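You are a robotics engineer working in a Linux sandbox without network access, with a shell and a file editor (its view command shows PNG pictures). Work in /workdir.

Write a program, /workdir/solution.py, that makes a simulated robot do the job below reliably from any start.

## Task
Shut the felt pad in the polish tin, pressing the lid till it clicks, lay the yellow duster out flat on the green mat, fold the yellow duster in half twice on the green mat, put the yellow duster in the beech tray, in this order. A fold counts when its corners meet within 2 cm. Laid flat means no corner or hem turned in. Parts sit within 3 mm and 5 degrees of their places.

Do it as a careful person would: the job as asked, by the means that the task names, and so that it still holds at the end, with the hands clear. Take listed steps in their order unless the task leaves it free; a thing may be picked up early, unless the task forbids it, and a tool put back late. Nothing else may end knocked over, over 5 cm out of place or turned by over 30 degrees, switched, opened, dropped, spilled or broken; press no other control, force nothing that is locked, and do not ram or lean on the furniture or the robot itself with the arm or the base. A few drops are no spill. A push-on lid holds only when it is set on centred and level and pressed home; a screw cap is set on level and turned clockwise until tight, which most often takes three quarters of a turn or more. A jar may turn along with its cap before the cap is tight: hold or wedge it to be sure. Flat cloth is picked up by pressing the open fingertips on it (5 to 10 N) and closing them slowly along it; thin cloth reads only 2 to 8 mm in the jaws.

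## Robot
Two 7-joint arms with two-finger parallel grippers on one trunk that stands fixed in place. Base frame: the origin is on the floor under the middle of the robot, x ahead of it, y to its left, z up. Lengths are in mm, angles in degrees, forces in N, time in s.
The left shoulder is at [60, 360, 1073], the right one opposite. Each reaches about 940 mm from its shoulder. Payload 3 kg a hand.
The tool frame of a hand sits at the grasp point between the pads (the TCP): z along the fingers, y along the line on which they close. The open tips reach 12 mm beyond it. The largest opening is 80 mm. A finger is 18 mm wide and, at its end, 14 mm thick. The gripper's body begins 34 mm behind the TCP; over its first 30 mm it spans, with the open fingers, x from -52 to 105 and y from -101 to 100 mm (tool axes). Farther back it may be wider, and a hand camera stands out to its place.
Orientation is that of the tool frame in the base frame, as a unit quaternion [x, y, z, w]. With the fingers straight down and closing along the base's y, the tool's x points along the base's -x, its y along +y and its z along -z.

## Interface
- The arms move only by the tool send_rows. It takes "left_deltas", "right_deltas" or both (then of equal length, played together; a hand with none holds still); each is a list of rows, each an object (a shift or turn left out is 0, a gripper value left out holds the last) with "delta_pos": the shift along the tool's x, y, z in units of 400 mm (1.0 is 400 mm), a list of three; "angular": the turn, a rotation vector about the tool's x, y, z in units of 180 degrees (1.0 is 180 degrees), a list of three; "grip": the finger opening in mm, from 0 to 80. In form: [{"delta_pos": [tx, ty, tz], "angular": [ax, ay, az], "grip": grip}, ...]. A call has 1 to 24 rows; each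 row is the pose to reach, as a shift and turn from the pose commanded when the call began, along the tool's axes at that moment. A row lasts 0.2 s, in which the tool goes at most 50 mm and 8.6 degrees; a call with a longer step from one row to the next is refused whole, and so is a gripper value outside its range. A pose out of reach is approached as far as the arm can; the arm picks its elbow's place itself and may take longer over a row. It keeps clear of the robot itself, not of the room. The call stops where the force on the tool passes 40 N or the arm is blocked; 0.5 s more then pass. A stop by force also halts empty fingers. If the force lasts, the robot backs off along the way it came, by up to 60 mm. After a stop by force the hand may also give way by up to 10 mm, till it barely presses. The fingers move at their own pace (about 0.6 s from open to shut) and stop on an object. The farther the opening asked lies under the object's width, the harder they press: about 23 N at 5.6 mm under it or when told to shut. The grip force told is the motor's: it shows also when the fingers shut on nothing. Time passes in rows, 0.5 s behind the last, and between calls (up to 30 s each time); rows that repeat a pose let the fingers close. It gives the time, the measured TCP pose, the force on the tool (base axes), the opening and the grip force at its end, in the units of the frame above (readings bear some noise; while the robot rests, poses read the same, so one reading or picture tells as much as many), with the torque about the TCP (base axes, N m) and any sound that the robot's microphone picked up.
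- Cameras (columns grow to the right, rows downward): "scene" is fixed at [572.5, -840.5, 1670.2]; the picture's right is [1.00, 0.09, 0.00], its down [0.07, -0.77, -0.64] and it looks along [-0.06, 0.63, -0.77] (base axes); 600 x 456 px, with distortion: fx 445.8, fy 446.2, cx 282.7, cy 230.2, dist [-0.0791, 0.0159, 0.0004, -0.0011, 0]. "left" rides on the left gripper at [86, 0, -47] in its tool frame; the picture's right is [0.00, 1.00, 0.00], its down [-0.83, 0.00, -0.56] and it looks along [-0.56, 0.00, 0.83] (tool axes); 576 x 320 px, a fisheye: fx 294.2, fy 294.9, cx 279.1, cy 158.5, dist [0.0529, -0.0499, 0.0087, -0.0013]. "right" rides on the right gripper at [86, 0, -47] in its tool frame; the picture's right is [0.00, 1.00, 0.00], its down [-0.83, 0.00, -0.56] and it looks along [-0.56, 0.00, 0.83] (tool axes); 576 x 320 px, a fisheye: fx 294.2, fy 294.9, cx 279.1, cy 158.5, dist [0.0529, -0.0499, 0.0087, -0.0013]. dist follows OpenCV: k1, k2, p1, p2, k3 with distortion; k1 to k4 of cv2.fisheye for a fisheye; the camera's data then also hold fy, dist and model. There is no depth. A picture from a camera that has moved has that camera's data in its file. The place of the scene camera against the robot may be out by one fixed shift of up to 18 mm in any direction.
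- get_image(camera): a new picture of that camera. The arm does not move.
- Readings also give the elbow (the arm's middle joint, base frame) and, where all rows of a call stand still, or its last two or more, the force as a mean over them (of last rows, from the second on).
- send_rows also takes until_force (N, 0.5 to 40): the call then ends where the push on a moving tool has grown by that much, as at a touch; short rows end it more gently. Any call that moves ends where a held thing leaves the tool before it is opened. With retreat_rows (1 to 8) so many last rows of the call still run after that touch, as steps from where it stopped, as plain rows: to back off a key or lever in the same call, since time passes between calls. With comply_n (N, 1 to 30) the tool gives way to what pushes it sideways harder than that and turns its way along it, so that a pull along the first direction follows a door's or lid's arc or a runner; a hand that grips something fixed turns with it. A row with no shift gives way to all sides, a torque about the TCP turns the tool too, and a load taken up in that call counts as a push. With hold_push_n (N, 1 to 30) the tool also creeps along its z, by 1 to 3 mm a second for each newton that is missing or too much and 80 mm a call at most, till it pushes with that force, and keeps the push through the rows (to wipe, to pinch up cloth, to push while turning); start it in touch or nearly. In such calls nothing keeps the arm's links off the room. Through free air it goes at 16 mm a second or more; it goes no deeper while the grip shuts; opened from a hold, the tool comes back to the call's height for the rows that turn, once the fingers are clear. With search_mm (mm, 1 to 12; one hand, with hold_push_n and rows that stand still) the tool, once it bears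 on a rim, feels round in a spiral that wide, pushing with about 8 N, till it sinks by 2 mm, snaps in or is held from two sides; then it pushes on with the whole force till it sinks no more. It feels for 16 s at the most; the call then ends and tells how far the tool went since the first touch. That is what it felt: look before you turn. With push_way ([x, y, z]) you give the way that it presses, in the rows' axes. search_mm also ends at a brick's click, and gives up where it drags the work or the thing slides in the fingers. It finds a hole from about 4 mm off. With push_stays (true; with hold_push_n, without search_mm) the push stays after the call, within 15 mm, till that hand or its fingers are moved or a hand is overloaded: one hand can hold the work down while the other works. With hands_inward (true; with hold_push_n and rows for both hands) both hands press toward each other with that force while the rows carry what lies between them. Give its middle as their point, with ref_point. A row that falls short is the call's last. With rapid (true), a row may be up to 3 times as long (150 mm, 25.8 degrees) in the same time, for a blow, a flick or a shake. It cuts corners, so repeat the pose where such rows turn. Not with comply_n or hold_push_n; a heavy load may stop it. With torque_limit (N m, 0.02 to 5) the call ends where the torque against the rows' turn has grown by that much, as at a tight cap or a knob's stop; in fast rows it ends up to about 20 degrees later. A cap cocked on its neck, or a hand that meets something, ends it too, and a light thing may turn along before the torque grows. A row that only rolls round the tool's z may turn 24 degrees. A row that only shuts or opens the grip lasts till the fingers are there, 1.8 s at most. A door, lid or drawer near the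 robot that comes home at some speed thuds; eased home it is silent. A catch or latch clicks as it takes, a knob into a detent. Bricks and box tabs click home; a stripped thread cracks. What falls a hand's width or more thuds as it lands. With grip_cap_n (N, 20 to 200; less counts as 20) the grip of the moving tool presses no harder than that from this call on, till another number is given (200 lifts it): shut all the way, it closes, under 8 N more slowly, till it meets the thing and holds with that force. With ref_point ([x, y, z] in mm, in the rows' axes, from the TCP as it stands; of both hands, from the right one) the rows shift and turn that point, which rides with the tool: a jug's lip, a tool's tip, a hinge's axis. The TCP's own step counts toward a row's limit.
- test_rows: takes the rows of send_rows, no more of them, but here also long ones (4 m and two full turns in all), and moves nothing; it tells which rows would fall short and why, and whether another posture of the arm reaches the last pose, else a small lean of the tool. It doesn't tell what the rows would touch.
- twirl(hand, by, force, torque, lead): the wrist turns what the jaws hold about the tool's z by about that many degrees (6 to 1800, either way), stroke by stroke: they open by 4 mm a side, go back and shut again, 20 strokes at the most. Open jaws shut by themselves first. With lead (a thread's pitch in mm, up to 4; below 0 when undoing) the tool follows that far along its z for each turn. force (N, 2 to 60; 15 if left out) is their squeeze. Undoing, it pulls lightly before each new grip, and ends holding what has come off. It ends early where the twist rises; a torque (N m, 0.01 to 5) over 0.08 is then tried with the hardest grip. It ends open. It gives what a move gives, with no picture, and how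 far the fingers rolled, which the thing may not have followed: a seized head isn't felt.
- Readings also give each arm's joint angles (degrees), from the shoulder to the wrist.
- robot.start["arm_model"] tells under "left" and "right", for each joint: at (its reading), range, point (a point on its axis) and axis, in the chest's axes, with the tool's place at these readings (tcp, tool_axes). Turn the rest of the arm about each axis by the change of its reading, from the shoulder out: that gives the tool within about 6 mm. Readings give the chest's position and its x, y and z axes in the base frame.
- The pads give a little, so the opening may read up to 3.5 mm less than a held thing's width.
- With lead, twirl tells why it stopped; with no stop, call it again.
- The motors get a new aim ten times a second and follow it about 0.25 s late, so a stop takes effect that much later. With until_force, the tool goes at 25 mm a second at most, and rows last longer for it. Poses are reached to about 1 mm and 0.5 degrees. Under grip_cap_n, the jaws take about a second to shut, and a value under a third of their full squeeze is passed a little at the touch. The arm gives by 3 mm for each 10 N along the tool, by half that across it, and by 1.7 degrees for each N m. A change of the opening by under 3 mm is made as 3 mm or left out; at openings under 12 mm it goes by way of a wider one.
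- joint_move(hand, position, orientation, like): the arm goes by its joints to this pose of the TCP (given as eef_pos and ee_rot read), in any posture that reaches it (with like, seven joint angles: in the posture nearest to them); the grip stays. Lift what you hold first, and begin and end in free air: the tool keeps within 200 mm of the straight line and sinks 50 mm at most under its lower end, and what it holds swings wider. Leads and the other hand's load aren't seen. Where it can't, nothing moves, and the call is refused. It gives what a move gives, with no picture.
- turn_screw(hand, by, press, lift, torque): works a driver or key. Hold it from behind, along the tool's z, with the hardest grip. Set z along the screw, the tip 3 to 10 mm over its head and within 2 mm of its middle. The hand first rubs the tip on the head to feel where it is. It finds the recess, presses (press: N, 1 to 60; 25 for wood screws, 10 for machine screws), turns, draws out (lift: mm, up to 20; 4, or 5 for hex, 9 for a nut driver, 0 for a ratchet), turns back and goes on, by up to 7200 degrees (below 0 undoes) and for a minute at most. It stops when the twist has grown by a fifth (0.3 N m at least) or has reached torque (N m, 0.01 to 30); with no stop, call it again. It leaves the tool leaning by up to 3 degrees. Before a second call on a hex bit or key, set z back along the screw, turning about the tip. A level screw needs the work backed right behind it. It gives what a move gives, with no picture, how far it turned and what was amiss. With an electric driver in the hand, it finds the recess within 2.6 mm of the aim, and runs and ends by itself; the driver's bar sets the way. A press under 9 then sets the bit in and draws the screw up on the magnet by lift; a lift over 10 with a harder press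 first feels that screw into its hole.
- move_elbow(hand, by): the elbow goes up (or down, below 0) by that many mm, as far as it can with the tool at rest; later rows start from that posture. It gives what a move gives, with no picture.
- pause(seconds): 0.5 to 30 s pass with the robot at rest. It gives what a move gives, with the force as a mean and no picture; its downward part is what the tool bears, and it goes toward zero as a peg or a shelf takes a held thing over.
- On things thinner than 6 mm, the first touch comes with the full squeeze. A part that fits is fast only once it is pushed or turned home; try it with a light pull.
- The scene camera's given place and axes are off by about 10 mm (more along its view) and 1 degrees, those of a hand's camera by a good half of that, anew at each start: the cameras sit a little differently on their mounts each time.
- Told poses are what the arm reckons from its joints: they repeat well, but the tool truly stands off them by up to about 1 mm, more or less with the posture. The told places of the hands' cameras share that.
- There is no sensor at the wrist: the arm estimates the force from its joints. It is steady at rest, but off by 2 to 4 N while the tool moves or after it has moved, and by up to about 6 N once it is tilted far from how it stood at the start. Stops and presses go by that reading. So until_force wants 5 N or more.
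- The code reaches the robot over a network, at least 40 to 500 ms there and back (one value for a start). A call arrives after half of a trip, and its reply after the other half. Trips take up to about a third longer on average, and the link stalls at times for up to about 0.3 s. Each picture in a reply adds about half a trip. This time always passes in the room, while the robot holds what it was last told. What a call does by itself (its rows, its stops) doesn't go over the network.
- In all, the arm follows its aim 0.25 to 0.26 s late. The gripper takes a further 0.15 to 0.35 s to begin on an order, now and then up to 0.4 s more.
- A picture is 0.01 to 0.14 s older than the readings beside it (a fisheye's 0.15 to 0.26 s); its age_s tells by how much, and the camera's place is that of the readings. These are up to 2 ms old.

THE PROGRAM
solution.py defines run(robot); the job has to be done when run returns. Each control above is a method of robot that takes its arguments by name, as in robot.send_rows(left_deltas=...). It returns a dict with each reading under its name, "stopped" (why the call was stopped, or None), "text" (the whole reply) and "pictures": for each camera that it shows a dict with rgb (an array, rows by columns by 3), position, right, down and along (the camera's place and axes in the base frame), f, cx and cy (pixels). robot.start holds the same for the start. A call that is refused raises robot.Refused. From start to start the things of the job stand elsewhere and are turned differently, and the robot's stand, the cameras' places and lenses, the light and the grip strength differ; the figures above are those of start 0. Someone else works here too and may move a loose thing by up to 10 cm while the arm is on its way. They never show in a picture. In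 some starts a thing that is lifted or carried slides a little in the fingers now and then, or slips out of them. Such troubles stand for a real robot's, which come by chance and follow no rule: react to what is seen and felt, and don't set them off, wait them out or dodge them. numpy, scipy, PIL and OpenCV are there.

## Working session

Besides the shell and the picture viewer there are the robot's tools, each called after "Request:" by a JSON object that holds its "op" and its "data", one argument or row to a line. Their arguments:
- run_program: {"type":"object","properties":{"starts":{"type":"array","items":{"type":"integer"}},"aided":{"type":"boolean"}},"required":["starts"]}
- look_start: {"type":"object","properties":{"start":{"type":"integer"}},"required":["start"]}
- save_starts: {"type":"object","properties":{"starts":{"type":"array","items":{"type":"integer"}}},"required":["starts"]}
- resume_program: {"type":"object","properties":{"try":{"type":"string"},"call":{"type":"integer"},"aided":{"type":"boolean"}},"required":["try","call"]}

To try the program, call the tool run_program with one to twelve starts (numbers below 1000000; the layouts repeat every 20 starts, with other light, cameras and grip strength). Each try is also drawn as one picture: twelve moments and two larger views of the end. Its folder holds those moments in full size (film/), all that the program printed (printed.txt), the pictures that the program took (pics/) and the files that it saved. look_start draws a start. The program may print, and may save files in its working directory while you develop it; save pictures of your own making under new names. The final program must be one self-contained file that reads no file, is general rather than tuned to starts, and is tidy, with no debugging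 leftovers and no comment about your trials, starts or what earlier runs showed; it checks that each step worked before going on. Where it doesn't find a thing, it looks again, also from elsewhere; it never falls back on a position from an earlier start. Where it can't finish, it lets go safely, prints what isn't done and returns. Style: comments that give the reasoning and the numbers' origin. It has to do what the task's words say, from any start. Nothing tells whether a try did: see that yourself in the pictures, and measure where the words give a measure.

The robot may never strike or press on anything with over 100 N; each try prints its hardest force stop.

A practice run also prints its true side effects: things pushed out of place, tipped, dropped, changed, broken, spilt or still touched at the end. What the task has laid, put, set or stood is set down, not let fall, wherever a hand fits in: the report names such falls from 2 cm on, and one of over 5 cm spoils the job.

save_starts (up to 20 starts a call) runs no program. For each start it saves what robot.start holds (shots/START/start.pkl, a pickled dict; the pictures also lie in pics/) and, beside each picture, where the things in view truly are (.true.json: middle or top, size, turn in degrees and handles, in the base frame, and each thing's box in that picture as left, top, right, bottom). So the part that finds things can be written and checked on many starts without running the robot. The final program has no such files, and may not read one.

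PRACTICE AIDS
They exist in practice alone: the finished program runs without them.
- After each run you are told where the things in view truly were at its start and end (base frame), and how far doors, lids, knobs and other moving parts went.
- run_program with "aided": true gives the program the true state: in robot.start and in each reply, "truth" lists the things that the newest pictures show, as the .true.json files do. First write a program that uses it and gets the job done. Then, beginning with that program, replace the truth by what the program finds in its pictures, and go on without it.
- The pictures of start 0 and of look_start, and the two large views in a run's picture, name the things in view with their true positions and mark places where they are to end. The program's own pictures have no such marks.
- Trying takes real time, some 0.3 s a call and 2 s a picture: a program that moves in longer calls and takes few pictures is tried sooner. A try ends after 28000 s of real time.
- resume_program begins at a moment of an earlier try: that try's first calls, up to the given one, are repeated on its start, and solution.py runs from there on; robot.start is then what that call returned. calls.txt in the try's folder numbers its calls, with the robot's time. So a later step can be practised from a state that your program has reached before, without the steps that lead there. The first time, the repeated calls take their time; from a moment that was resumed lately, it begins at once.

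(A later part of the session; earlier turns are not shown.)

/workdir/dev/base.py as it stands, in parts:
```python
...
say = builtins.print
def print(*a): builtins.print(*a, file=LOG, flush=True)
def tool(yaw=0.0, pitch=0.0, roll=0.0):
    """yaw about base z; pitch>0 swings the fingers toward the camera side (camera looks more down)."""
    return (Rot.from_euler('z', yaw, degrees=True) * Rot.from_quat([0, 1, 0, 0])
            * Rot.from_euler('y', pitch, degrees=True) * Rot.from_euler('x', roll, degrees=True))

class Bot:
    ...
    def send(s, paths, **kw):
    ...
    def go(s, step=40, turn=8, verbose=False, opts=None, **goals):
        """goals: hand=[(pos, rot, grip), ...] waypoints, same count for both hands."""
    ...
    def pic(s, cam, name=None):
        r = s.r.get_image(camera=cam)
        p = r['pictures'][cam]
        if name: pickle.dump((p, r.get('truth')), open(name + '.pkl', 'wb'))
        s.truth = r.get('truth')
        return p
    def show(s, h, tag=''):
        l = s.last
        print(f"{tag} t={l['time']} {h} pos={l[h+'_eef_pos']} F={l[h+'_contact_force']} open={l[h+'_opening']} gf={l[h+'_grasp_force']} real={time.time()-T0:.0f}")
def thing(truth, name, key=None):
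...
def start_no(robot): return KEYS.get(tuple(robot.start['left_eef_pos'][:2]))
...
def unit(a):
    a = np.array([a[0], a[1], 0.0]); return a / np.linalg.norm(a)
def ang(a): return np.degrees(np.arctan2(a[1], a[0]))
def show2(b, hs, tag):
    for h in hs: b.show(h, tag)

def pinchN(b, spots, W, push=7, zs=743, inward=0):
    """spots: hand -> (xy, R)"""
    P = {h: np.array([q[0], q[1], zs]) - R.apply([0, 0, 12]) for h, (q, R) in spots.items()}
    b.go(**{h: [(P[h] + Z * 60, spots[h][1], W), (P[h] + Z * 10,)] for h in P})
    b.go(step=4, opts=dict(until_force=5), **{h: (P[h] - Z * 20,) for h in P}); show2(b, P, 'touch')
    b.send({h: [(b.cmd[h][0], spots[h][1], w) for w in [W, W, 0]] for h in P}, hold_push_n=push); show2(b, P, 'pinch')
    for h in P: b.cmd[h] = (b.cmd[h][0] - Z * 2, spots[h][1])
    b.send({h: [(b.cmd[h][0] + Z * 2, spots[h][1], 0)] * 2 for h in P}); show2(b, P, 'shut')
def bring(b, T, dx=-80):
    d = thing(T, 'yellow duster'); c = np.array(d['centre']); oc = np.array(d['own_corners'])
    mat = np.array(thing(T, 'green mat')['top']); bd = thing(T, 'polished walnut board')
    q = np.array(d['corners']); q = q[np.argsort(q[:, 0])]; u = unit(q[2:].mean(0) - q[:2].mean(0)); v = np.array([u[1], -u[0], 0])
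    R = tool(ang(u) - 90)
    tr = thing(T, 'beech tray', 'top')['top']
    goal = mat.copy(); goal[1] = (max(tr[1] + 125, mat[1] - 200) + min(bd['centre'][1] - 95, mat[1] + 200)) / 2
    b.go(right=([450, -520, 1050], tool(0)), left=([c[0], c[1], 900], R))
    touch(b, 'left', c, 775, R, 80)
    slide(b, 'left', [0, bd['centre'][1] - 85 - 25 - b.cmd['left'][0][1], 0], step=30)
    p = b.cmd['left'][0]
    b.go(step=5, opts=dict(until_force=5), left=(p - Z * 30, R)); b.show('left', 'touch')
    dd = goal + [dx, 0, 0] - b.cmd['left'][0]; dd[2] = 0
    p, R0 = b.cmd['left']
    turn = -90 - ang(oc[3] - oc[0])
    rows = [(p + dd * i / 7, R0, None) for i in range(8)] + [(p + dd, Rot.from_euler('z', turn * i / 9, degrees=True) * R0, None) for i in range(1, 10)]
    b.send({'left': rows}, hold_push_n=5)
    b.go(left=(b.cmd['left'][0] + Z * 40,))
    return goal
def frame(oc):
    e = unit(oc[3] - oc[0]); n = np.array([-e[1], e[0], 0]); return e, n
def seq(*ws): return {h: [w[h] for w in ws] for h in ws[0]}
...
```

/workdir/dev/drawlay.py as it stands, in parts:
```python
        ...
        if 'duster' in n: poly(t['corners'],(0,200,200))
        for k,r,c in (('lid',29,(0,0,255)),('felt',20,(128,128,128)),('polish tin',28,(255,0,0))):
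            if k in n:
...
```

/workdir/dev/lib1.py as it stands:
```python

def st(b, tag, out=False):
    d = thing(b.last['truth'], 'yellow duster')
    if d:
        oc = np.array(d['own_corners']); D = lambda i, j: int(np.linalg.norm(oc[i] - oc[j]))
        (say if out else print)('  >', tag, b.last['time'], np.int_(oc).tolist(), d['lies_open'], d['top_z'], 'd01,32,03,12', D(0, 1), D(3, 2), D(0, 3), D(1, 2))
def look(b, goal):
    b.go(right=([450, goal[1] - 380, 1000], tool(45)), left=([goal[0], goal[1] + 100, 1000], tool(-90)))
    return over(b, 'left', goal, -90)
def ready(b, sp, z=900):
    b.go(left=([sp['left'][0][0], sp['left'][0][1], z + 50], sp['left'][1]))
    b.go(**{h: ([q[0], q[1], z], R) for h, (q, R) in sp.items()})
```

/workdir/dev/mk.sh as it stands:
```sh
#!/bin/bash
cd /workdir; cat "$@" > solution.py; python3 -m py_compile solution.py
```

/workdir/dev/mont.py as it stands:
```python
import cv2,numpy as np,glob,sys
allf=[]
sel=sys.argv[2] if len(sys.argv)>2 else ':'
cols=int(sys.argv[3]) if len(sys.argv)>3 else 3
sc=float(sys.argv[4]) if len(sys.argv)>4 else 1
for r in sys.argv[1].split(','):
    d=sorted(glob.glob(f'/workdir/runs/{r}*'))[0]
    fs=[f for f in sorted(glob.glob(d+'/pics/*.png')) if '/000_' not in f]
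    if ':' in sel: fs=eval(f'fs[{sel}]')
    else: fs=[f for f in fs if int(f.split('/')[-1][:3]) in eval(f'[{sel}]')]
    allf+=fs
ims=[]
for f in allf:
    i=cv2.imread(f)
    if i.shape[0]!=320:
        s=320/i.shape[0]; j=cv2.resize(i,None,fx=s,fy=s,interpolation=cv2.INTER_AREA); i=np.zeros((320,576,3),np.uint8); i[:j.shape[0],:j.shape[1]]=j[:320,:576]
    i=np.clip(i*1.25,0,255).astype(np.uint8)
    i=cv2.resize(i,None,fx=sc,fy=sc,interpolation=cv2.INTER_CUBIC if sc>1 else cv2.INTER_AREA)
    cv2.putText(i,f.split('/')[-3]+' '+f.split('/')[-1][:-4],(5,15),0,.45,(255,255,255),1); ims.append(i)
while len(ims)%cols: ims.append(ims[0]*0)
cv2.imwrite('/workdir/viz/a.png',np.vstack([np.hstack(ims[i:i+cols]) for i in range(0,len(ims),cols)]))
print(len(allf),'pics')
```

```bash
cd /workdir; python - <<'E'
import glob,os
for s in (11,40,31,7): print(s,[os.path.basename(f)[:-4] for f in sorted(glob.glob(f'runs/009_start{s}/pics/*.png'))][3:])
E
grep -v duster runs/009_start11/log.txt | tail -32 | cut -c1-150; for s in 31 7 20; do grep -E "pinch|shut" runs/009_start$s/log.txt| cut -c1-120; done; python dev/mont.py "009_start11,009_start40,009_start31,009_start7" 1: 3 0.85
```

```text
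11 ['012_left', '027_left', '043_scene', '050_left', '060_scene', '066_left', '075_scene', '081_left']
40 ['011_left', '027_left', '044_scene', '051_left']
31 ['011_left', '027_left']
7 ['011_left', '027_left']
touch t=58.6 left pos=[455.6, 28.1, 754.4] F=[-0.3, -1.7, 0.8] open=38.0 gf=0.1 real=227
touch t=58.6 right pos=[510.1, -220.1, 754.4] F=[-0.3, -0.8, 2.6] open=38.4 gf=0.1 real=227
pinch t=65.0 left pos=[457.2, 27.2, 753.8] F=[0.4, -1.3, 7.1] open=2.3 gf=13.4 real=265
pinch t=65.0 right pos=[510.5, -219.6, 754.2] F=[0.4, 1.3, 6.0] open=2.7 gf=9.0 real=265
shut t=66.4 left pos=[456.4, 27.6, 753.9] F=[0.8, -2.8, 3.0] open=2.3 gf=13.1 real=274
shut t=66.4 right pos=[510.3, -219.8, 754.3] F=[1.1, 1.4, 3.8] open=2.7 gf=8.1 real=274
lifted t=70.4 left pos=[686.3, 57.0, 1089.7] F=[0.5, -1.7, 0.2] open=2.3 gf=12.3 real=302
lifted t=70.4 right pos=[687.2, -176.9, 1089.5] F=[-1.7, -0.8, 0.7] open=2.3 gf=8.3 real=302
  > lifted 70.4 [[656, 73, 1084], [727, 107, 840], [708, -196, 798], [664, -194, 1091]] 0.22 1091.0 d01,32,03,12 256 296 267 306
  > pause 71.9 [[656, 73, 1084], [708, 107, 839], [680, -194, 797], [664, -194, 1091]] 0.19 1091.0 d01,32,03,12 252 294 267 305
  > pause 73.4 [[656, 73, 1084], [716, 107, 839], [684, -194, 797], [664, -194, 1091]] 0.19 1091.0 d01,32,03,12 254 294 267 305
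  > shaken 76.7 [[658, 70, 1085], [725, 106, 840], [682, -194, 797], [666, -197, 1091]] 0.2 1091.0 d01,32,03,12 256 294 267 306
shaken t=76.7 left pos=[688.2, 54.5, 1090.2] F=[0.7, -0.5, 0.4] open=2.3 gf=13.3 real=339
shaken t=76.7 right pos=[687.5, -177.8, 1089.8] F=[0.4, 0.0, 1.0] open=2.7 gf=8.8 real=339
  > pause 78.3 [[658, 70, 1085], [725, 105, 840], [685, -196, 797], [666, -197, 1091]] 0.2 1091.0 d01,32,03,12 256 294 267 306
  > down 83.8 [[377, 76, 749], [656, 102, 752], [668, -207, 741], [381, -197, 758]] 0.9 761.0 d01,32,03,12 280 287 273 309
touch t=99.6 left pos=[514.5, 70.4, 754.1] F=[0.5, -0.9, 1.6] open=39.9 gf=0.0 real=419
touch t=99.6 right pos=[519.6, -189.7, 754.3] F=[-1.0, -1.1, 2.7] open=39.5 gf=0.0 real=419
pinch t=106.0 left pos=[514.7, 69.9, 753.7] F=[1.3, -1.2, 7.1] open=3.0 gf=4.1 real=456
pinch t=106.0 right pos=[520.0, -189.6, 754.1] F=[-2.9, -1.3, 6.6] open=2.7 gf=13.4 real=456
shut t=107.5 left pos=[514.5, 70.1, 753.8] F=[0.8, -0.8, 3.2] open=3.0 gf=4.0 real=465
shut t=107.5 right pos=[520.0, -189.6, 754.1] F=[-2.3, -1.0, 4.5] open=2.7 gf=13.5 real=465
  > hang1 111.3 [[658, 95, 772], [671, 96, 782], [666, -215, 775], [659, -216, 773]] 0.13 926.0 d01,32,03,12 16 7 311 311
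hang1 t=111.3 left pos=[647.8, 70.5, 924.2] F=[-1.4, -1.4, -0.6] open=3.0 gf=3.8 real=485
hang1 t=111.3 right pos=[647.3, -191.0, 924.8] F=[-1.1, -1.0, 1.5] open=2.7 gf=13.6 real=485
  > down1 115.8 [[602, 93, 744], [596, 95, 755], [600, -216, 743], [598, -216, 741]] 0.5 761.0 d01,32,03,12 12 2 309 311
touch t=132.0 left pos=[529.0, -60.3, 754.3] F=[1.0, -0.4, 0.6] open=59.7 gf=0.1 real=552
pinch t=135.5 left pos=[529.5, -60.0, 754.5] F=[0.1, 1.0, 8.3] open=8.7 gf=34.4 real=577
shut t=136.9 left pos=[529.1, -60.1, 755.3] F=[-0.4, 1.1, 6.2] open=7.2 gf=28.9 real=587
  > hang2 140.3 [[609, 88, 785], [600, 95, 789], [627, 62, 795], [603, 83, 762]] 0.09 933.0 d01,32,03,12 12 45 24 43
hang2 t=140.3 left pos=[537.3, 48.5, 922.8] F=[0.8, -0.4, -0.1] open=3.4 gf=15.0 real=609
  > down2 144.6 [[614, -1, 741], [615, -2, 749], [627, -23, 741], [597, 21, 741]] 0.25 792.0 d01,32,03,12 8 53 27 25
pinch t=32.8 left pos=[478.4, 75.7, 755.8] F=[0.5, 0.7, 4.4] open=2.7 gf=13.1 real=149
pinch t=32.8 right pos=[481.0, -145.6, 755.2] F=[-1.4, -0.4, 6.8] open=2.5 gf=14.3 real=149
shut t=33.9 left pos=[478.6, 76.0, 755.9] F=[-0.9, -0.4, 4.1] open=2.7 gf=13.5 real=157
shut t=33.9 right pos=[481.0, -145.6, 755.3] F=[-0.9, 0.0, 4.5] open=2.5 gf=14.9 real=157
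pinch t=60.4 left pos=[484.5, 47.7, 754.4] F=[0.9, -1.0, 6.7] open=2.5 gf=11.3 real=257
pinch t=60.4 right pos=[479.7, -201.1, 754.2] F=[0.8, 2.2, 6.2] open=0.0 gf=11.9 real=257
shut t=61.5 left pos=[484.4, 47.8, 754.5] F=[1.8, -0.9, 4.1] open=2.4 gf=11.1 real=265
shut t=61.5 right pos=[478.9, -201.9, 754.5] F=[0.7, 1.4, 2.3] open=0.0 gf=12.3 real=265
pinch t=34.8 left pos=[483.1, 99.7, 755.2] F=[-0.6, 1.5, 6.6] open=2.6 gf=10.3 real=152
pinch t=34.8 right pos=[478.1, -123.1, 755.2] F=[-0.4, -1.6, 8.3] open=2.6 gf=10.1 real=152
shut t=35.9 left pos=[483.0, 99.7, 755.6] F=[-0.2, 0.3, 3.4] open=2.6 gf=10.3 real=161
shut t=35.9 right pos=[478.1, -123.2, 755.5] F=[0.4, -0.5, 3.7] open=2.6 gf=9.6 real=161
pinch t=57.6 left pos=[486.2, 72.1, 754.0] F=[-0.7, 0.5, 8.0] open=2.1 gf=35.3 real=240
pinch t=57.6 right pos=[475.8, -177.8, 756.5] F=[-0.6, 0.3, 1.2] open=0.0 gf=27.7 real=240
shut t=58.8 left pos=[486.2, 72.2, 754.1] F=[-1.6, 1.2, 4.7] open=2.1 gf=36.0 real=249
shut t=58.8 right pos=[475.5, -178.0, 758.4] F=[-0.6, 0.6, 0.4] open=0.0 gf=27.5 real=249
pinch t=30.7 left pos=[454.1, 32.5, 755.7] F=[0.6, 0.5, 6.4] open=8.2 gf=35.2 real=127
pinch t=30.7 right pos=[429.0, -167.0, 755.8] F=[1.7, 1.0, 7.1] open=2.0 gf=36.6 real=127
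shut t=31.8 left pos=[453.2, 32.5, 755.7] F=[0.2, -0.4, 4.3] open=8.2 gf=35.2 real=137
shut t=31.8 right pos=[428.8, -167.3, 756.1] F=[0.9, 2.3, 4.7] open=2.0 gf=36.7 real=137
pinch t=55.2 left pos=[452.1, 38.1, 753.8] F=[-0.3, -1.4, 6.8] open=2.6 gf=29.7 real=241
pinch t=55.2 right pos=[464.0, -215.5, 754.4] F=[-0.8, 0.3, 7.4] open=0.0 gf=2.0 real=241
shut t=56.3 left pos=[451.9, 38.5, 754.0] F=[0.2, -1.9, 2.9] open=2.6 gf=29.6 real=248
shut t=56.3 right pos=[463.7, -215.9, 754.5] F=[-0.2, 1.1, 2.4] open=0.0 gf=0.6 real=248
12 pics
```

View /workdir/viz/a.png

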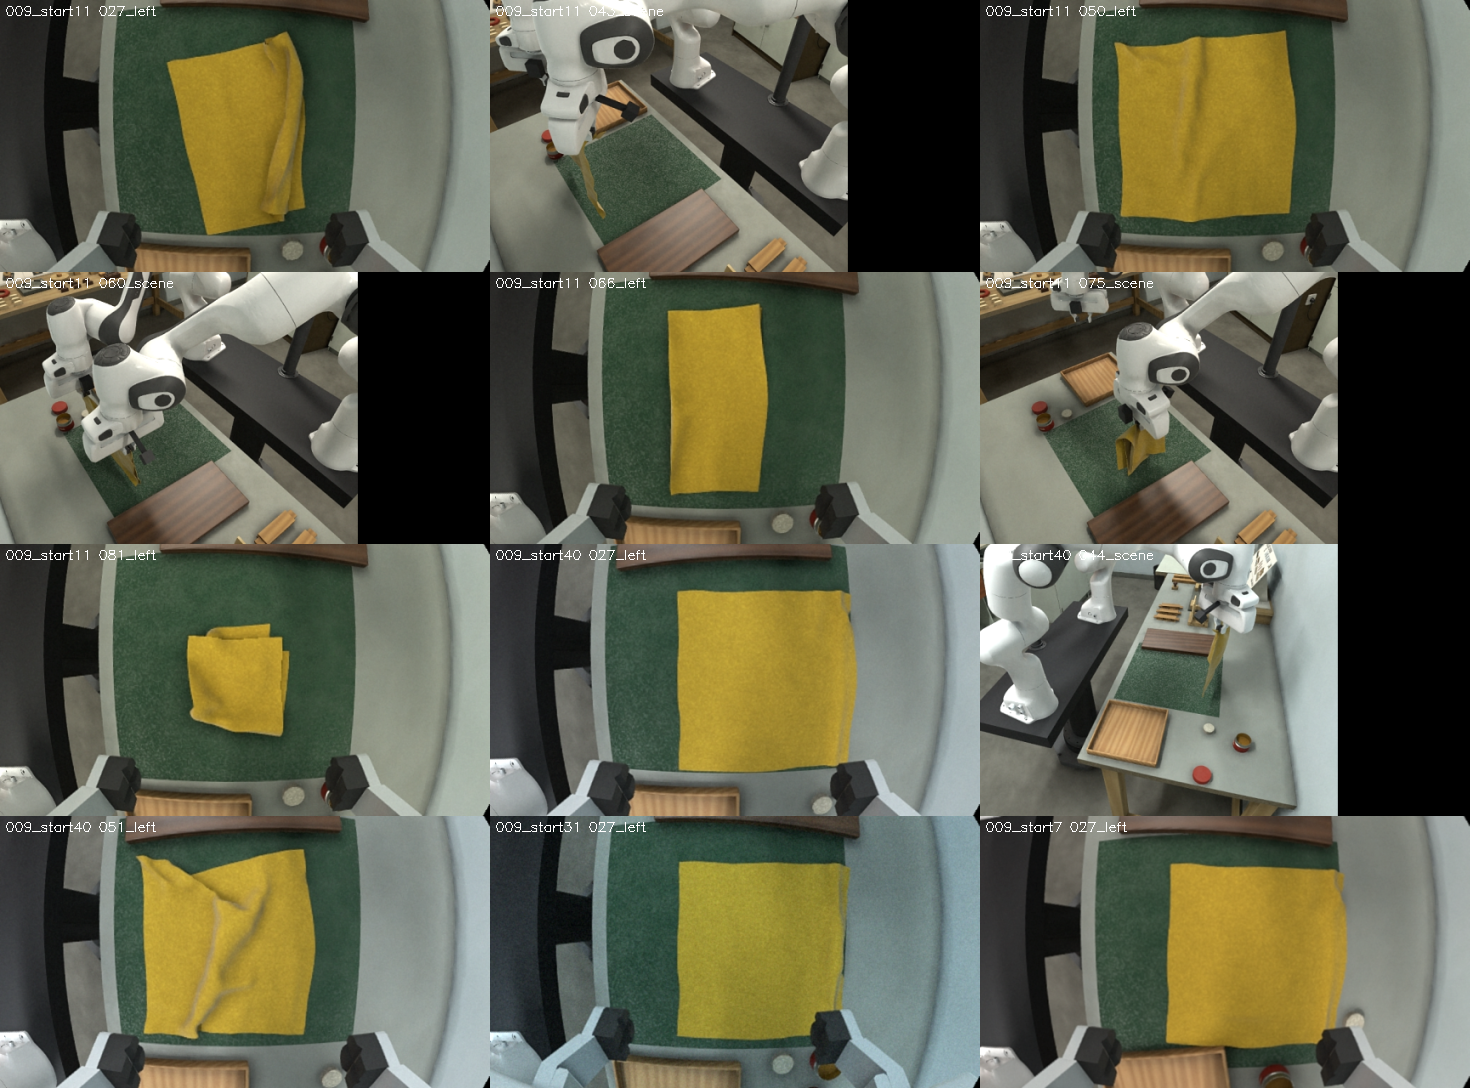

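```bash
cd /workdir; cat > dev/e8.py <<'E'
SG = (('left', 1), ('right', -1)); H = ('left', 'right')
def V(x, y, z=0.0): return np.array([x, y, z], float)
def flat(p): return V(p[0], p[1])
def dirn(a): return V(np.cos(np.radians(a)), np.sin(np.radians(a)))
def perp(e): return V(-e[1], e[0])
def rect(c, a, lx, ly): return np.array([flat(c) + sx * lx / 2 * dirn(a) + sy * ly / 2 * dirn(a + 90) for sx, sy in [(-1, -1), (1, -1), (1, 1), (-1, 1)]])
def outside(P, q): return -cv2.pointPolygonTest(np.float32(P[:, :2]), (float(q[0]), float(q[1])), True)
W0 = {}
def upd(b):
    for t in b.last.get('truth') or []: W0[t['name'] + ('top' if 'top' in t else '')] = t
NP = [0]
def snap(b, cam, tag):
    NP[0] += 1; b.pic(cam, f'p{NP[0]:02d}_{tag}')
    for t in b.truth or []: W0[t['name'] + ('top' if 'top' in t else '')] = t
def tray(): t = W0['beech traytop']; return flat(t['top']), (t['yaw'] + 45) % 90 - 45
def board(): t = W0['polished walnut board']; return flat(t['centre']), (t['yaw'] + 180) % 180 - 90
def pos(n): return flat(W0[n]['centre'])
def view(b, h, c, yaw, z, tag):
    off = Rot.from_euler('z', yaw, degrees=True).apply([25, 0, 0])
    b.go(**{h: ([c[0] + off[0], c[1] + off[1], z], tool(yaw, 30), 80)}); snap(b, h, tag)
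def best_yaw(c, r, others):
    T = rect(*tray(), 236, 236)
    def room(a):
        pts = [c + s * (r + 18) * dirn(a + 90) for s in (1, -1)]
        return min(40, *[outside(T, p) for p in pts], *[np.linalg.norm(p - o) - 30 for p in pts for o in others]) - abs(a) * .02
    return max(range(-90, 91, 10), key=room)
def tin_step(b):
    h = 'right'; names = ['felt pad', 'red tin lid', 'polish tin']
    def hover(n, top, yaw, tag, g=80):
        for k in range(2):
            c = pos(n); b.go(right=(c + Z * (top + 60), tool(yaw), g)); snap(b, h, tag)
            if np.linalg.norm(pos(n) - c) < 3: break
            say('moved', n, c, pos(n))
        return pos(n)
    b.go(right=(pos('polish tin') + Z * 900, tool(0)))
    hover('polish tin', 781, -60, 'tinA'); hover('polish tin', 781, 120, 'tinB')
    y = best_yaw(pos('felt pad'), 20, [pos(n) for n in names[1:]])
    b.go(right=(pos('felt pad') + Z * 850, tool(y)))
    c = hover('felt pad', 757, y, 'pad')
    b.go(right=(c + Z * 790, None, 60)); b.go(step=10, right=(c + Z * 762.5,))
    b.go(opts=dict(grip_cap_n=20), right=(None, None, 0)); b.show(h, 'padgrip')
    b.go(right=(c + Z * 841, None, 0)); snap(b, h, 'padheld')
    t = pos('polish tin'); b.go(right=(t + Z * 841, None, 0)); snap(b, h, 'padover'); t = pos('polish tin')
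    b.go(step=10, right=(t + Z * 812, None, 0)); b.go(step=4, right=(t + Z * 795, None, 0)); b.show(h, 'padin'); upd(b); print(W0['felt pad'])
    b.go(right=(None, None, 50)); print(b.last['text'][-200:]); b.go(right=(t + Z * 841, None, 80)); snap(b, h, 'padin'); print(W0['felt pad'])
    y = best_yaw(pos('red tin lid'), 30, [pos('polish tin')])
    b.go(right=(pos('red tin lid') + Z * 850, tool(y)))
    c = hover('red tin lid', 756, y, 'lid')
    b.go(right=(c + Z * 790,)); b.go(step=10, right=(c + Z * 756,))
    b.go(opts=dict(grip_cap_n=40), right=(None, None, 0)); b.show(h, 'lidgrip')
    b.go(right=(c + Z * 841, None, 0)); snap(b, h, 'lidheld')
    t = pos('polish tin'); b.go(right=(t + Z * 841, None, 0)); snap(b, h, 'lidover'); t = pos('polish tin') + V(*LIDERR)
    b.go(step=10, right=(t + Z * 803, None, 0))
    b.go(step=3, opts=dict(until_force=6), right=(t + Z * 775, None, 0)); b.show(h, 'lidtouch'); print(b.last['text'][:600]); upd(b); print(W0['red tin lid'], W0['polish tin'])
    p, R = b.cmd[h]
    b.send({h: [(p, R, 0)] * 10}, hold_push_n=28, **(dict(search_mm=4) if SEARCH else {})); b.show(h, 'lidpress'); print(b.last['text'][:900]); print({k: v for k, v in b.last.items() if 'sound' in k or 'hear' in k}); upd(b)
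    say('lid', LIDERR, SEARCH, W0['red tin lid']['centre'], W0['red tin lid']['tilt'], W0['polish tin']['centre'], 'click' in b.last['text'])
    b.go(right=(None, None, 80)); b.go(right=(t + Z * 845,)); snap(b, h, 'shut')
    b.go(opts=dict(grip_cap_n=200), right=(t + Z * 900,))
def move_tray(b, goals):
    c, a = tray(); g = lambda c, a, z: c + dirn(a + 90) * 114.5 + Z * z
    b.go(right=[(flat(b.cmd['right'][0]) + Z * 900,), (g(c, a, 840), tool(a), 40)]); snap(b, 'right', 'wall'); c, a = tray()
    b.go(step=15, right=(g(c, a, 763), tool(a), 40)); b.go(right=(None, None, 0)); b.show('right', 'wall')
    b.go(step=20, turn=4, right=[(g(c, a, 763), tool(a), 0) for c, a in goals]); b.show('right', 'tray')
    b.go(right=(None, None, 30)); b.go(right=(b.cmd['right'][0] + Z * 130,)); upd(b); print(tray(), goals)
def plan_tray(edge):
    c, a = tray(); tin = pos('polish tin'); best = None
    for a1 in (a, a / 2, 0):
        for dx in range(-30, 201, 10):
            c1 = c + V(dx, 0); c1[1] += edge - rect(c1, a1, 236, 236)[:, 1].max()
            for way in ([(c1, a1)], [(c + V(dx, 0), a1), (c1, a1)]):
                ps = [(c, a)] + way; gap = min(outside(rect(p + (q - p) * k, u + (v - u) * k, 236, 236), tin) - 30 for (p, u), (q, v) in zip(ps, ps[1:]) for k in np.linspace(0, 1, 12)[1:])
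                cost = np.linalg.norm(c1 - c) + abs(dx) + abs(a1 - a) + 30 * len(way) + 20 * max(0, 20 - gap)
                if gap > 8 and (best is None or cost < best[0]): best = cost, way
    return best[1] if best else None
def press(b, h, q, zs, R, W=80):
    b.go(**{h: [(flat(q) + Z * (zs + 70), R, W), (flat(q) + Z * (zs + 27),)]})
    b.go(step=5, opts=dict(until_force=5), **{h: (flat(q) + Z * 745,)}); b.show(h, 'press')
def glide(b, h, q, R1, step=25, push=5):
    p, R = b.cmd[h]; d = flat(q) - flat(p); rv = (R.inv() * R1).as_rotvec()
    n = int(np.ceil(max(np.linalg.norm(d) / step, np.degrees(np.linalg.norm(rv)) / 8, 1)))
    b.send({h: [(p + d * i / n, R * Rot.from_rotvec(rv * i / n), None) for i in range(n + 1)]}, hold_push_n=push); b.show(h, 'glide')
def rise(b, hs, dz=50): b.go(**{h: (b.cmd[h][0] + Z * dz,) for h in hs})
def duster(): return np.array(W0['yellow duster']['own_corners']) * [1, 1, 0]
def look2(b, goal, tag):
    b.go(right=([goal[0] - 60, goal[1] - 330, 1000], tool(60)), left=([goal[0], goal[1] + 100, 1000], tool(-90)))
    view(b, 'left', goal, -90, 1060, tag); b.last['truth'] = b.truth
def run(robot):
    global LIDERR, SEARCH
    b = Bot(robot); no = start_no(robot); upd(b)
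    idx = [4, 2, 14, 15, 6, 9, 17, 3, 13, 16, 19, 0].index(no)
    two, W2, off, push, lean, seqn = [(0, 80, 70, 7, 0, 0), (0, 80, 45, 10, 0, 0), (1, 80, 0, 7, 0, 0), (1, 80, 0, 7, 12, 0), (1, 60, 0, 7, 12, 0), (1, 80, 0, 7, 12, 1)][idx % 6]
    LIDERR = [(0, 0), (1, 0), (2, 0), (0, 0), (1.5, 0), (3, 0)][idx % 6]; SEARCH = idx % 6 >= 3
    say('variant', two, W2, off, push, lean, seqn)
    b.go(left=([560, 230, 1130], tool(0, 30), 80), right=([700, -330, 1130], tool(0, 30), 80)); snap(b, 'left', 'surveyL'); snap(b, 'right', 'surveyR')
    mat = flat(W0['green mattop']['top'])
    tin_step(b)
    low = rect(*board(), 360, 170)[:, 1].min() - mat[1]; high = rect(*tray(), 236, 236)[:, 1].max() - mat[1]
    L = np.clip(low - 175, -25, 55); home = None
    if high + 180 < L: L = max(high + 180, min(L, 19))
    else:
        way = plan_tray(mat[1] + L - 180); home = tray(); view(b, 'right', tray()[0], 0, 1060, 'tray'); move_tray(b, way)
    goal = mat + V(0, L); print('lane', L, low, high)
    b.go(right=([goal[0] - 60, goal[1] - 330, 1000], tool(60)))
    # off the board
    view(b, 'left', pos('yellow duster'), -90, 1060, 'onboard')
    q = np.array(W0['yellow duster']['corners']); c = pos('yellow duster'); q = q[np.argsort(q[:, 0])]; u = unit(q[2:].mean(0) - q[:2].mean(0))
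    bc, ba = board(); B = rect(bc, ba, 360, 170)
    cands = [(abs(k) + 3 * abs(l - 12), c + k * u + l * perp(u)) for k in range(-110, 111, 5) for l in range(-15, 21, 5)]
    p = min([x for x in cands if max(outside(B, x[1] + s * 47 * u) for s in (1, -1)) < -10], key=lambda x: x[0])[1]; print('press offset', p - c)
    press(b, 'left', p, 770, tool(ang(u) - 90))
    nb = dirn(ba - 90); p1 = p + nb * (85 + 22 - (p - bc) @ nb)
    glide(b, 'left', p1, tool(ba - 90))
    b.go(step=5, opts=dict(until_force=5), left=(flat(b.cmd['left'][0]) + Z * 745,)); b.show('left', 'retouch')
    glide(b, 'left', flat(b.cmd['left'][0]) + nb * 60, tool(ba - 90))
    glide(b, 'left', goal + V((p - c) @ u, -30), tool(-90)); rise(b, ['left'], 60)
    if low < L + 170:
        view(b, 'left', board()[0] + V(0, -60), -90, 1060, 'board')
        bc, ba = board(); nb = dirn(ba + 90); sg = -np.sign(ba)
        q = bc - nb * 85 + sg * dirn(ba) * (140 if abs(ba) > 8 else 60); need = L + 175 - low
        b.go(left=[(q - nb * 25 + Z * 850, tool(ba - 90), 0), (q - nb * 25 + Z * 759,)])
        b.go(step=10, left=(q + nb * (need * .85 - 9) + Z * 759,)); b.show('left', 'pushed')
        b.go(left=[(b.cmd['left'][0] - nb * 10,), (b.cmd['left'][0] - nb * 10 + Z * 100,)]); upd(b); say('board', need, (board()[0] - bc).round(), board()[1] - ba, rect(*board(), 360, 170)[:, 1].min() - mat[1] - L)
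    view(b, 'left', goal, -90, 1060, 'strip0'); b.last['truth'] = b.truth; st(b, 'strip0')
    oc = duster(); e, n = frame(oc); p = oc[0] + 131 * e + 42 * n; a0 = ang(e) - 12
    press(b, 'left', p, 750, tool(a0 + 90))
    glide(b, 'left', goal, tool(a0 + 90 - 45 - ang(e) / 2)); glide(b, 'left', goal + V(-128, 0), tool(-12)); rise(b, ['left'], 60)
    view(b, 'left', goal, -90, 1060, 'strip1'); b.last['truth'] = b.truth; st(b, 'strip1')
    oc = duster(); e, n = frame(oc); o = oc[0]; say('  strip', [[int((c - o) @ e), int((c - o) @ n)] for c in oc[1:]])
    P = lambda s, t, z=0: o + s * e + t * n + Z * z
    a = {'left': (-8, 42), 'right': (215, 35)}; z1 = {'left': (30, 278), 'right': (253, 268)}; hh = 115
    sp = {h: (P(*a[h]), tool(ang(n) - sg * 90)) for h, sg in SG}
    ready(b, sp); pinchN(b, sp, 38, zs=746); say('  tt', [b.last[h + '_opening'] for h in H])
    def w(k, z, g=0): return {h: (P(*(np.array(a[h]) * (1 - k) + np.array(z1[h]) * k), 755 + z), sp[h][1], g) for h in H}
    b.go(step=30, **seq(w(.12, hh * .65), w(.5, hh), w(.85, hh * .7), w(1.03, 30))); b.go(step=10, **w(.98, 1)); show2(b, H, 'opened'); st(b, 'pulled')
    b.send({h: [(b.cmd[h][0], sp[h][1], g) for g in (0, 0, 44, 44)] + [(b.cmd[h][0] + n * 8 * i, sp[h][1], 44) for i in range(1, 4)] for h in H}, hold_push_n=3); show2(b, H, 'spread')
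    rise(b, H)
    look2(b, goal, 'flat'); st(b, 'flat', 1); oc = duster()
    if W0['yellow duster']['lies_open'] < 0.9: return
    # fold 1
    mL, mR = (oc[0] + oc[1]) / 2, (oc[3] + oc[2]) / 2; e = unit(mR - mL); n = perp(e)
    sp = {'left': (mL + 22 * e, tool(ang(n) - 90)), 'right': (mR - 22 * e, tool(ang(n) + 90))}
    ready(b, sp); pinchN(b, sp, 44)
    if min(b.last[h + '_opening'] for h in H) < 1: say('missed'); return
    half = np.linalg.norm(mR - mL) / 2 - 22
    def at(x, z, g=0): return {h: ([x, goal[1] + sg * half, z], tool(-sg * 90), g) for h, sg in SG}
    x0 = (mL[0] + mR[0]) / 2
    b.go(step=25, **seq(at(x0, 930), at(goal[0] + 110, 925))); st(b, 'hang1'); show2(b, H, 'hang1')
    xe = goal[0] - 75
    b.go(step=20, **seq(at(goal[0] + 80, 885), at(xe + 30, 775), at(xe, 760))); st(b, 'down1')
    b.go(step=10, **seq(at(xe - 5, 762, 30), at(xe - 10, 770, 30), at(xe - 15, 810, 30)))
    look2(b, goal, 'fold1'); st(b, 'fold1', 1); oc = duster()
    # fold 2
    mL, mR = (oc[0] + oc[1]) / 2, (oc[3] + oc[2]) / 2; e = unit(mR - mL); n = perp(e)
    press(b, 'left', (mL + mR) / 2 - 72 * n, 746, tool(ang(n))); glide(b, 'left', goal, tool(-90)); rise(b, ['left'], 60)
    view(b, 'left', goal, -90, 1060, 'turned'); b.last['truth'] = b.truth; st(b, 'turned'); oc = duster()
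    mL, mR = (oc[0] + oc[1]) / 2, (oc[3] + oc[2]) / 2; e = unit(mR - mL); n = perp(e); m = (mL + mR) / 2   # n points to the open edge (-y)
    if two: lat = {'left': 120, 'right': 20}
    else: lat = {'left': 146 - off}
    hs = list(lat); sgn = dict(SG)
    sp = {h: (m - lat[h] * n, tool(ang(n) + (0 if h == 'left' else 180), -lean)) for h in hs}
    if two: ready(b, sp)
    else: b.go(left=(sp['left'][0] + Z * 900, sp['left'][1]))
    if seqn:
        for h in hs: pinchN(b, {h: sp[h]}, W2, push, zs=745)
    else: pinchN(b, sp, W2, push, zs=745)
    say('  f2', [b.last[h + '_opening'] for h in hs])
    def at(x, z, g=0): return {h: ([x, goal[1] - 73 + lat[h], z], tool(-sgn[h] * 90, -lean), g) for h in hs}
    b.go(step=25, **seq(at(m[0], 920), at(goal[0] + 110, 915))); st(b, 'hang2', 1); show2(b, hs, 'hang2'); b.pic('scene')
    xe = goal[0] - 65
    b.go(step=20, **seq(at(goal[0] + 80, 870), at(xe + 30, 778), at(xe, 765))); st(b, 'down2')
    b.go(step=10, **seq(at(xe - 5, 767, 40), at(xe - 15, 775, 40), at(xe - 25, 820, 40)))
    look2(b, goal, 'fold2'); st(b, 'fold2', 1)
    b.go(left=([goal[0], goal[1] + 300, 1050],))
    if home is not None:
        view(b, 'right', tray()[0], 0, 1060, 'tray2'); move_tray(b, way[-2::-1] + [home])
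    view(b, 'right', goal + V(0, -60), 90, 1060, 'packet')
    q = np.array(W0['yellow duster']['corners']); oc = duster(); m = oc.mean(0); x0 = q[:, 0].min(); print(q)
    R = tool(90); pinchN(b, {'right': (V(x0 + 16, m[1] + 73), R)}, 56, zs=752); say('  carry', b.last['right_opening'])
    tc, ta = tray(); u = dirn(ta)
    def at(s, z, g=0): return (tc + u * s + Z * z, tool(90 + ta), g)
    b.go(step=25, right=[(flat(b.cmd['right'][0]) + V(50, 0, 870), R, 0), (flat(b.cmd['right'][0]) + V(60, 0, 950), R, 0), at(75, 950)]); st(b, 'hang3'); b.show('right', 'hang3'); b.pic('scene')
    b.go(step=15, right=[at(75, 905), at(55, 875), at(-45, 785), at(-65, 772)]); st(b, 'down3')
    b.go(step=10, right=[at(-68, 774, 30), at(-72, 782, 30), at(-80, 830, 30)])
    view(b, 'right', tc, 90, 1060, 'final'); b.last['truth'] = b.truth; st(b, 'final', 1)
E
sh dev/mk.sh dev/base.py dev/lib1.py dev/e8.py
```

```text
(no output)
```

```bash
cd /workdir; python - <<'E'
s=open('dev/e8.py').read()
s=s.replace("hover('polish tin', 781, -60, 'tinA'); hover('polish tin', 781, 120, 'tinB')","hover('polish tin', 781, -60, 'tinA'); b.go(right=(None, tool(30))); hover('polish tin', 781, 120, 'tinB'); b.go(right=(None, tool(30)))")
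s=s.replace("press(b, 'left', p, 750, tool(a0 + 90))","press(b, 'left', p, 750, tool(a0 - 90))").replace("tool(a0 + 90 - 45 - ang(e) / 2))","tool(a0 - 90 - 45 - ang(e) / 2))").replace("goal + V(-128, 0), tool(-12))","goal + V(-128, 0), tool(-192))")
open('dev/e8.py','w').write(s)
E
sh dev/mk.sh dev/base.py dev/lib1.py dev/e8.py; python - <<'E'
import pickle
d=pickle.load(open('/workdir/shots/4/start.pkl','rb')); print(d.keys())
E
```

```text
dict_keys(['stopped', 'text', 'time', 'left_eef_pos', 'left_ee_rot', 'left_contact_force', 'left_moment', 'left_opening', 'left_grasp_force', 'left_joint angles', 'left_elbow', 'right_eef_pos', 'right_ee_rot', 'right_contact_force', 'right_moment', 'right_opening', 'right_grasp_force', 'right_joint angles', 'right_elbow', 'chest position', 'chest axes', 'pictures', 'arm_model'])
```

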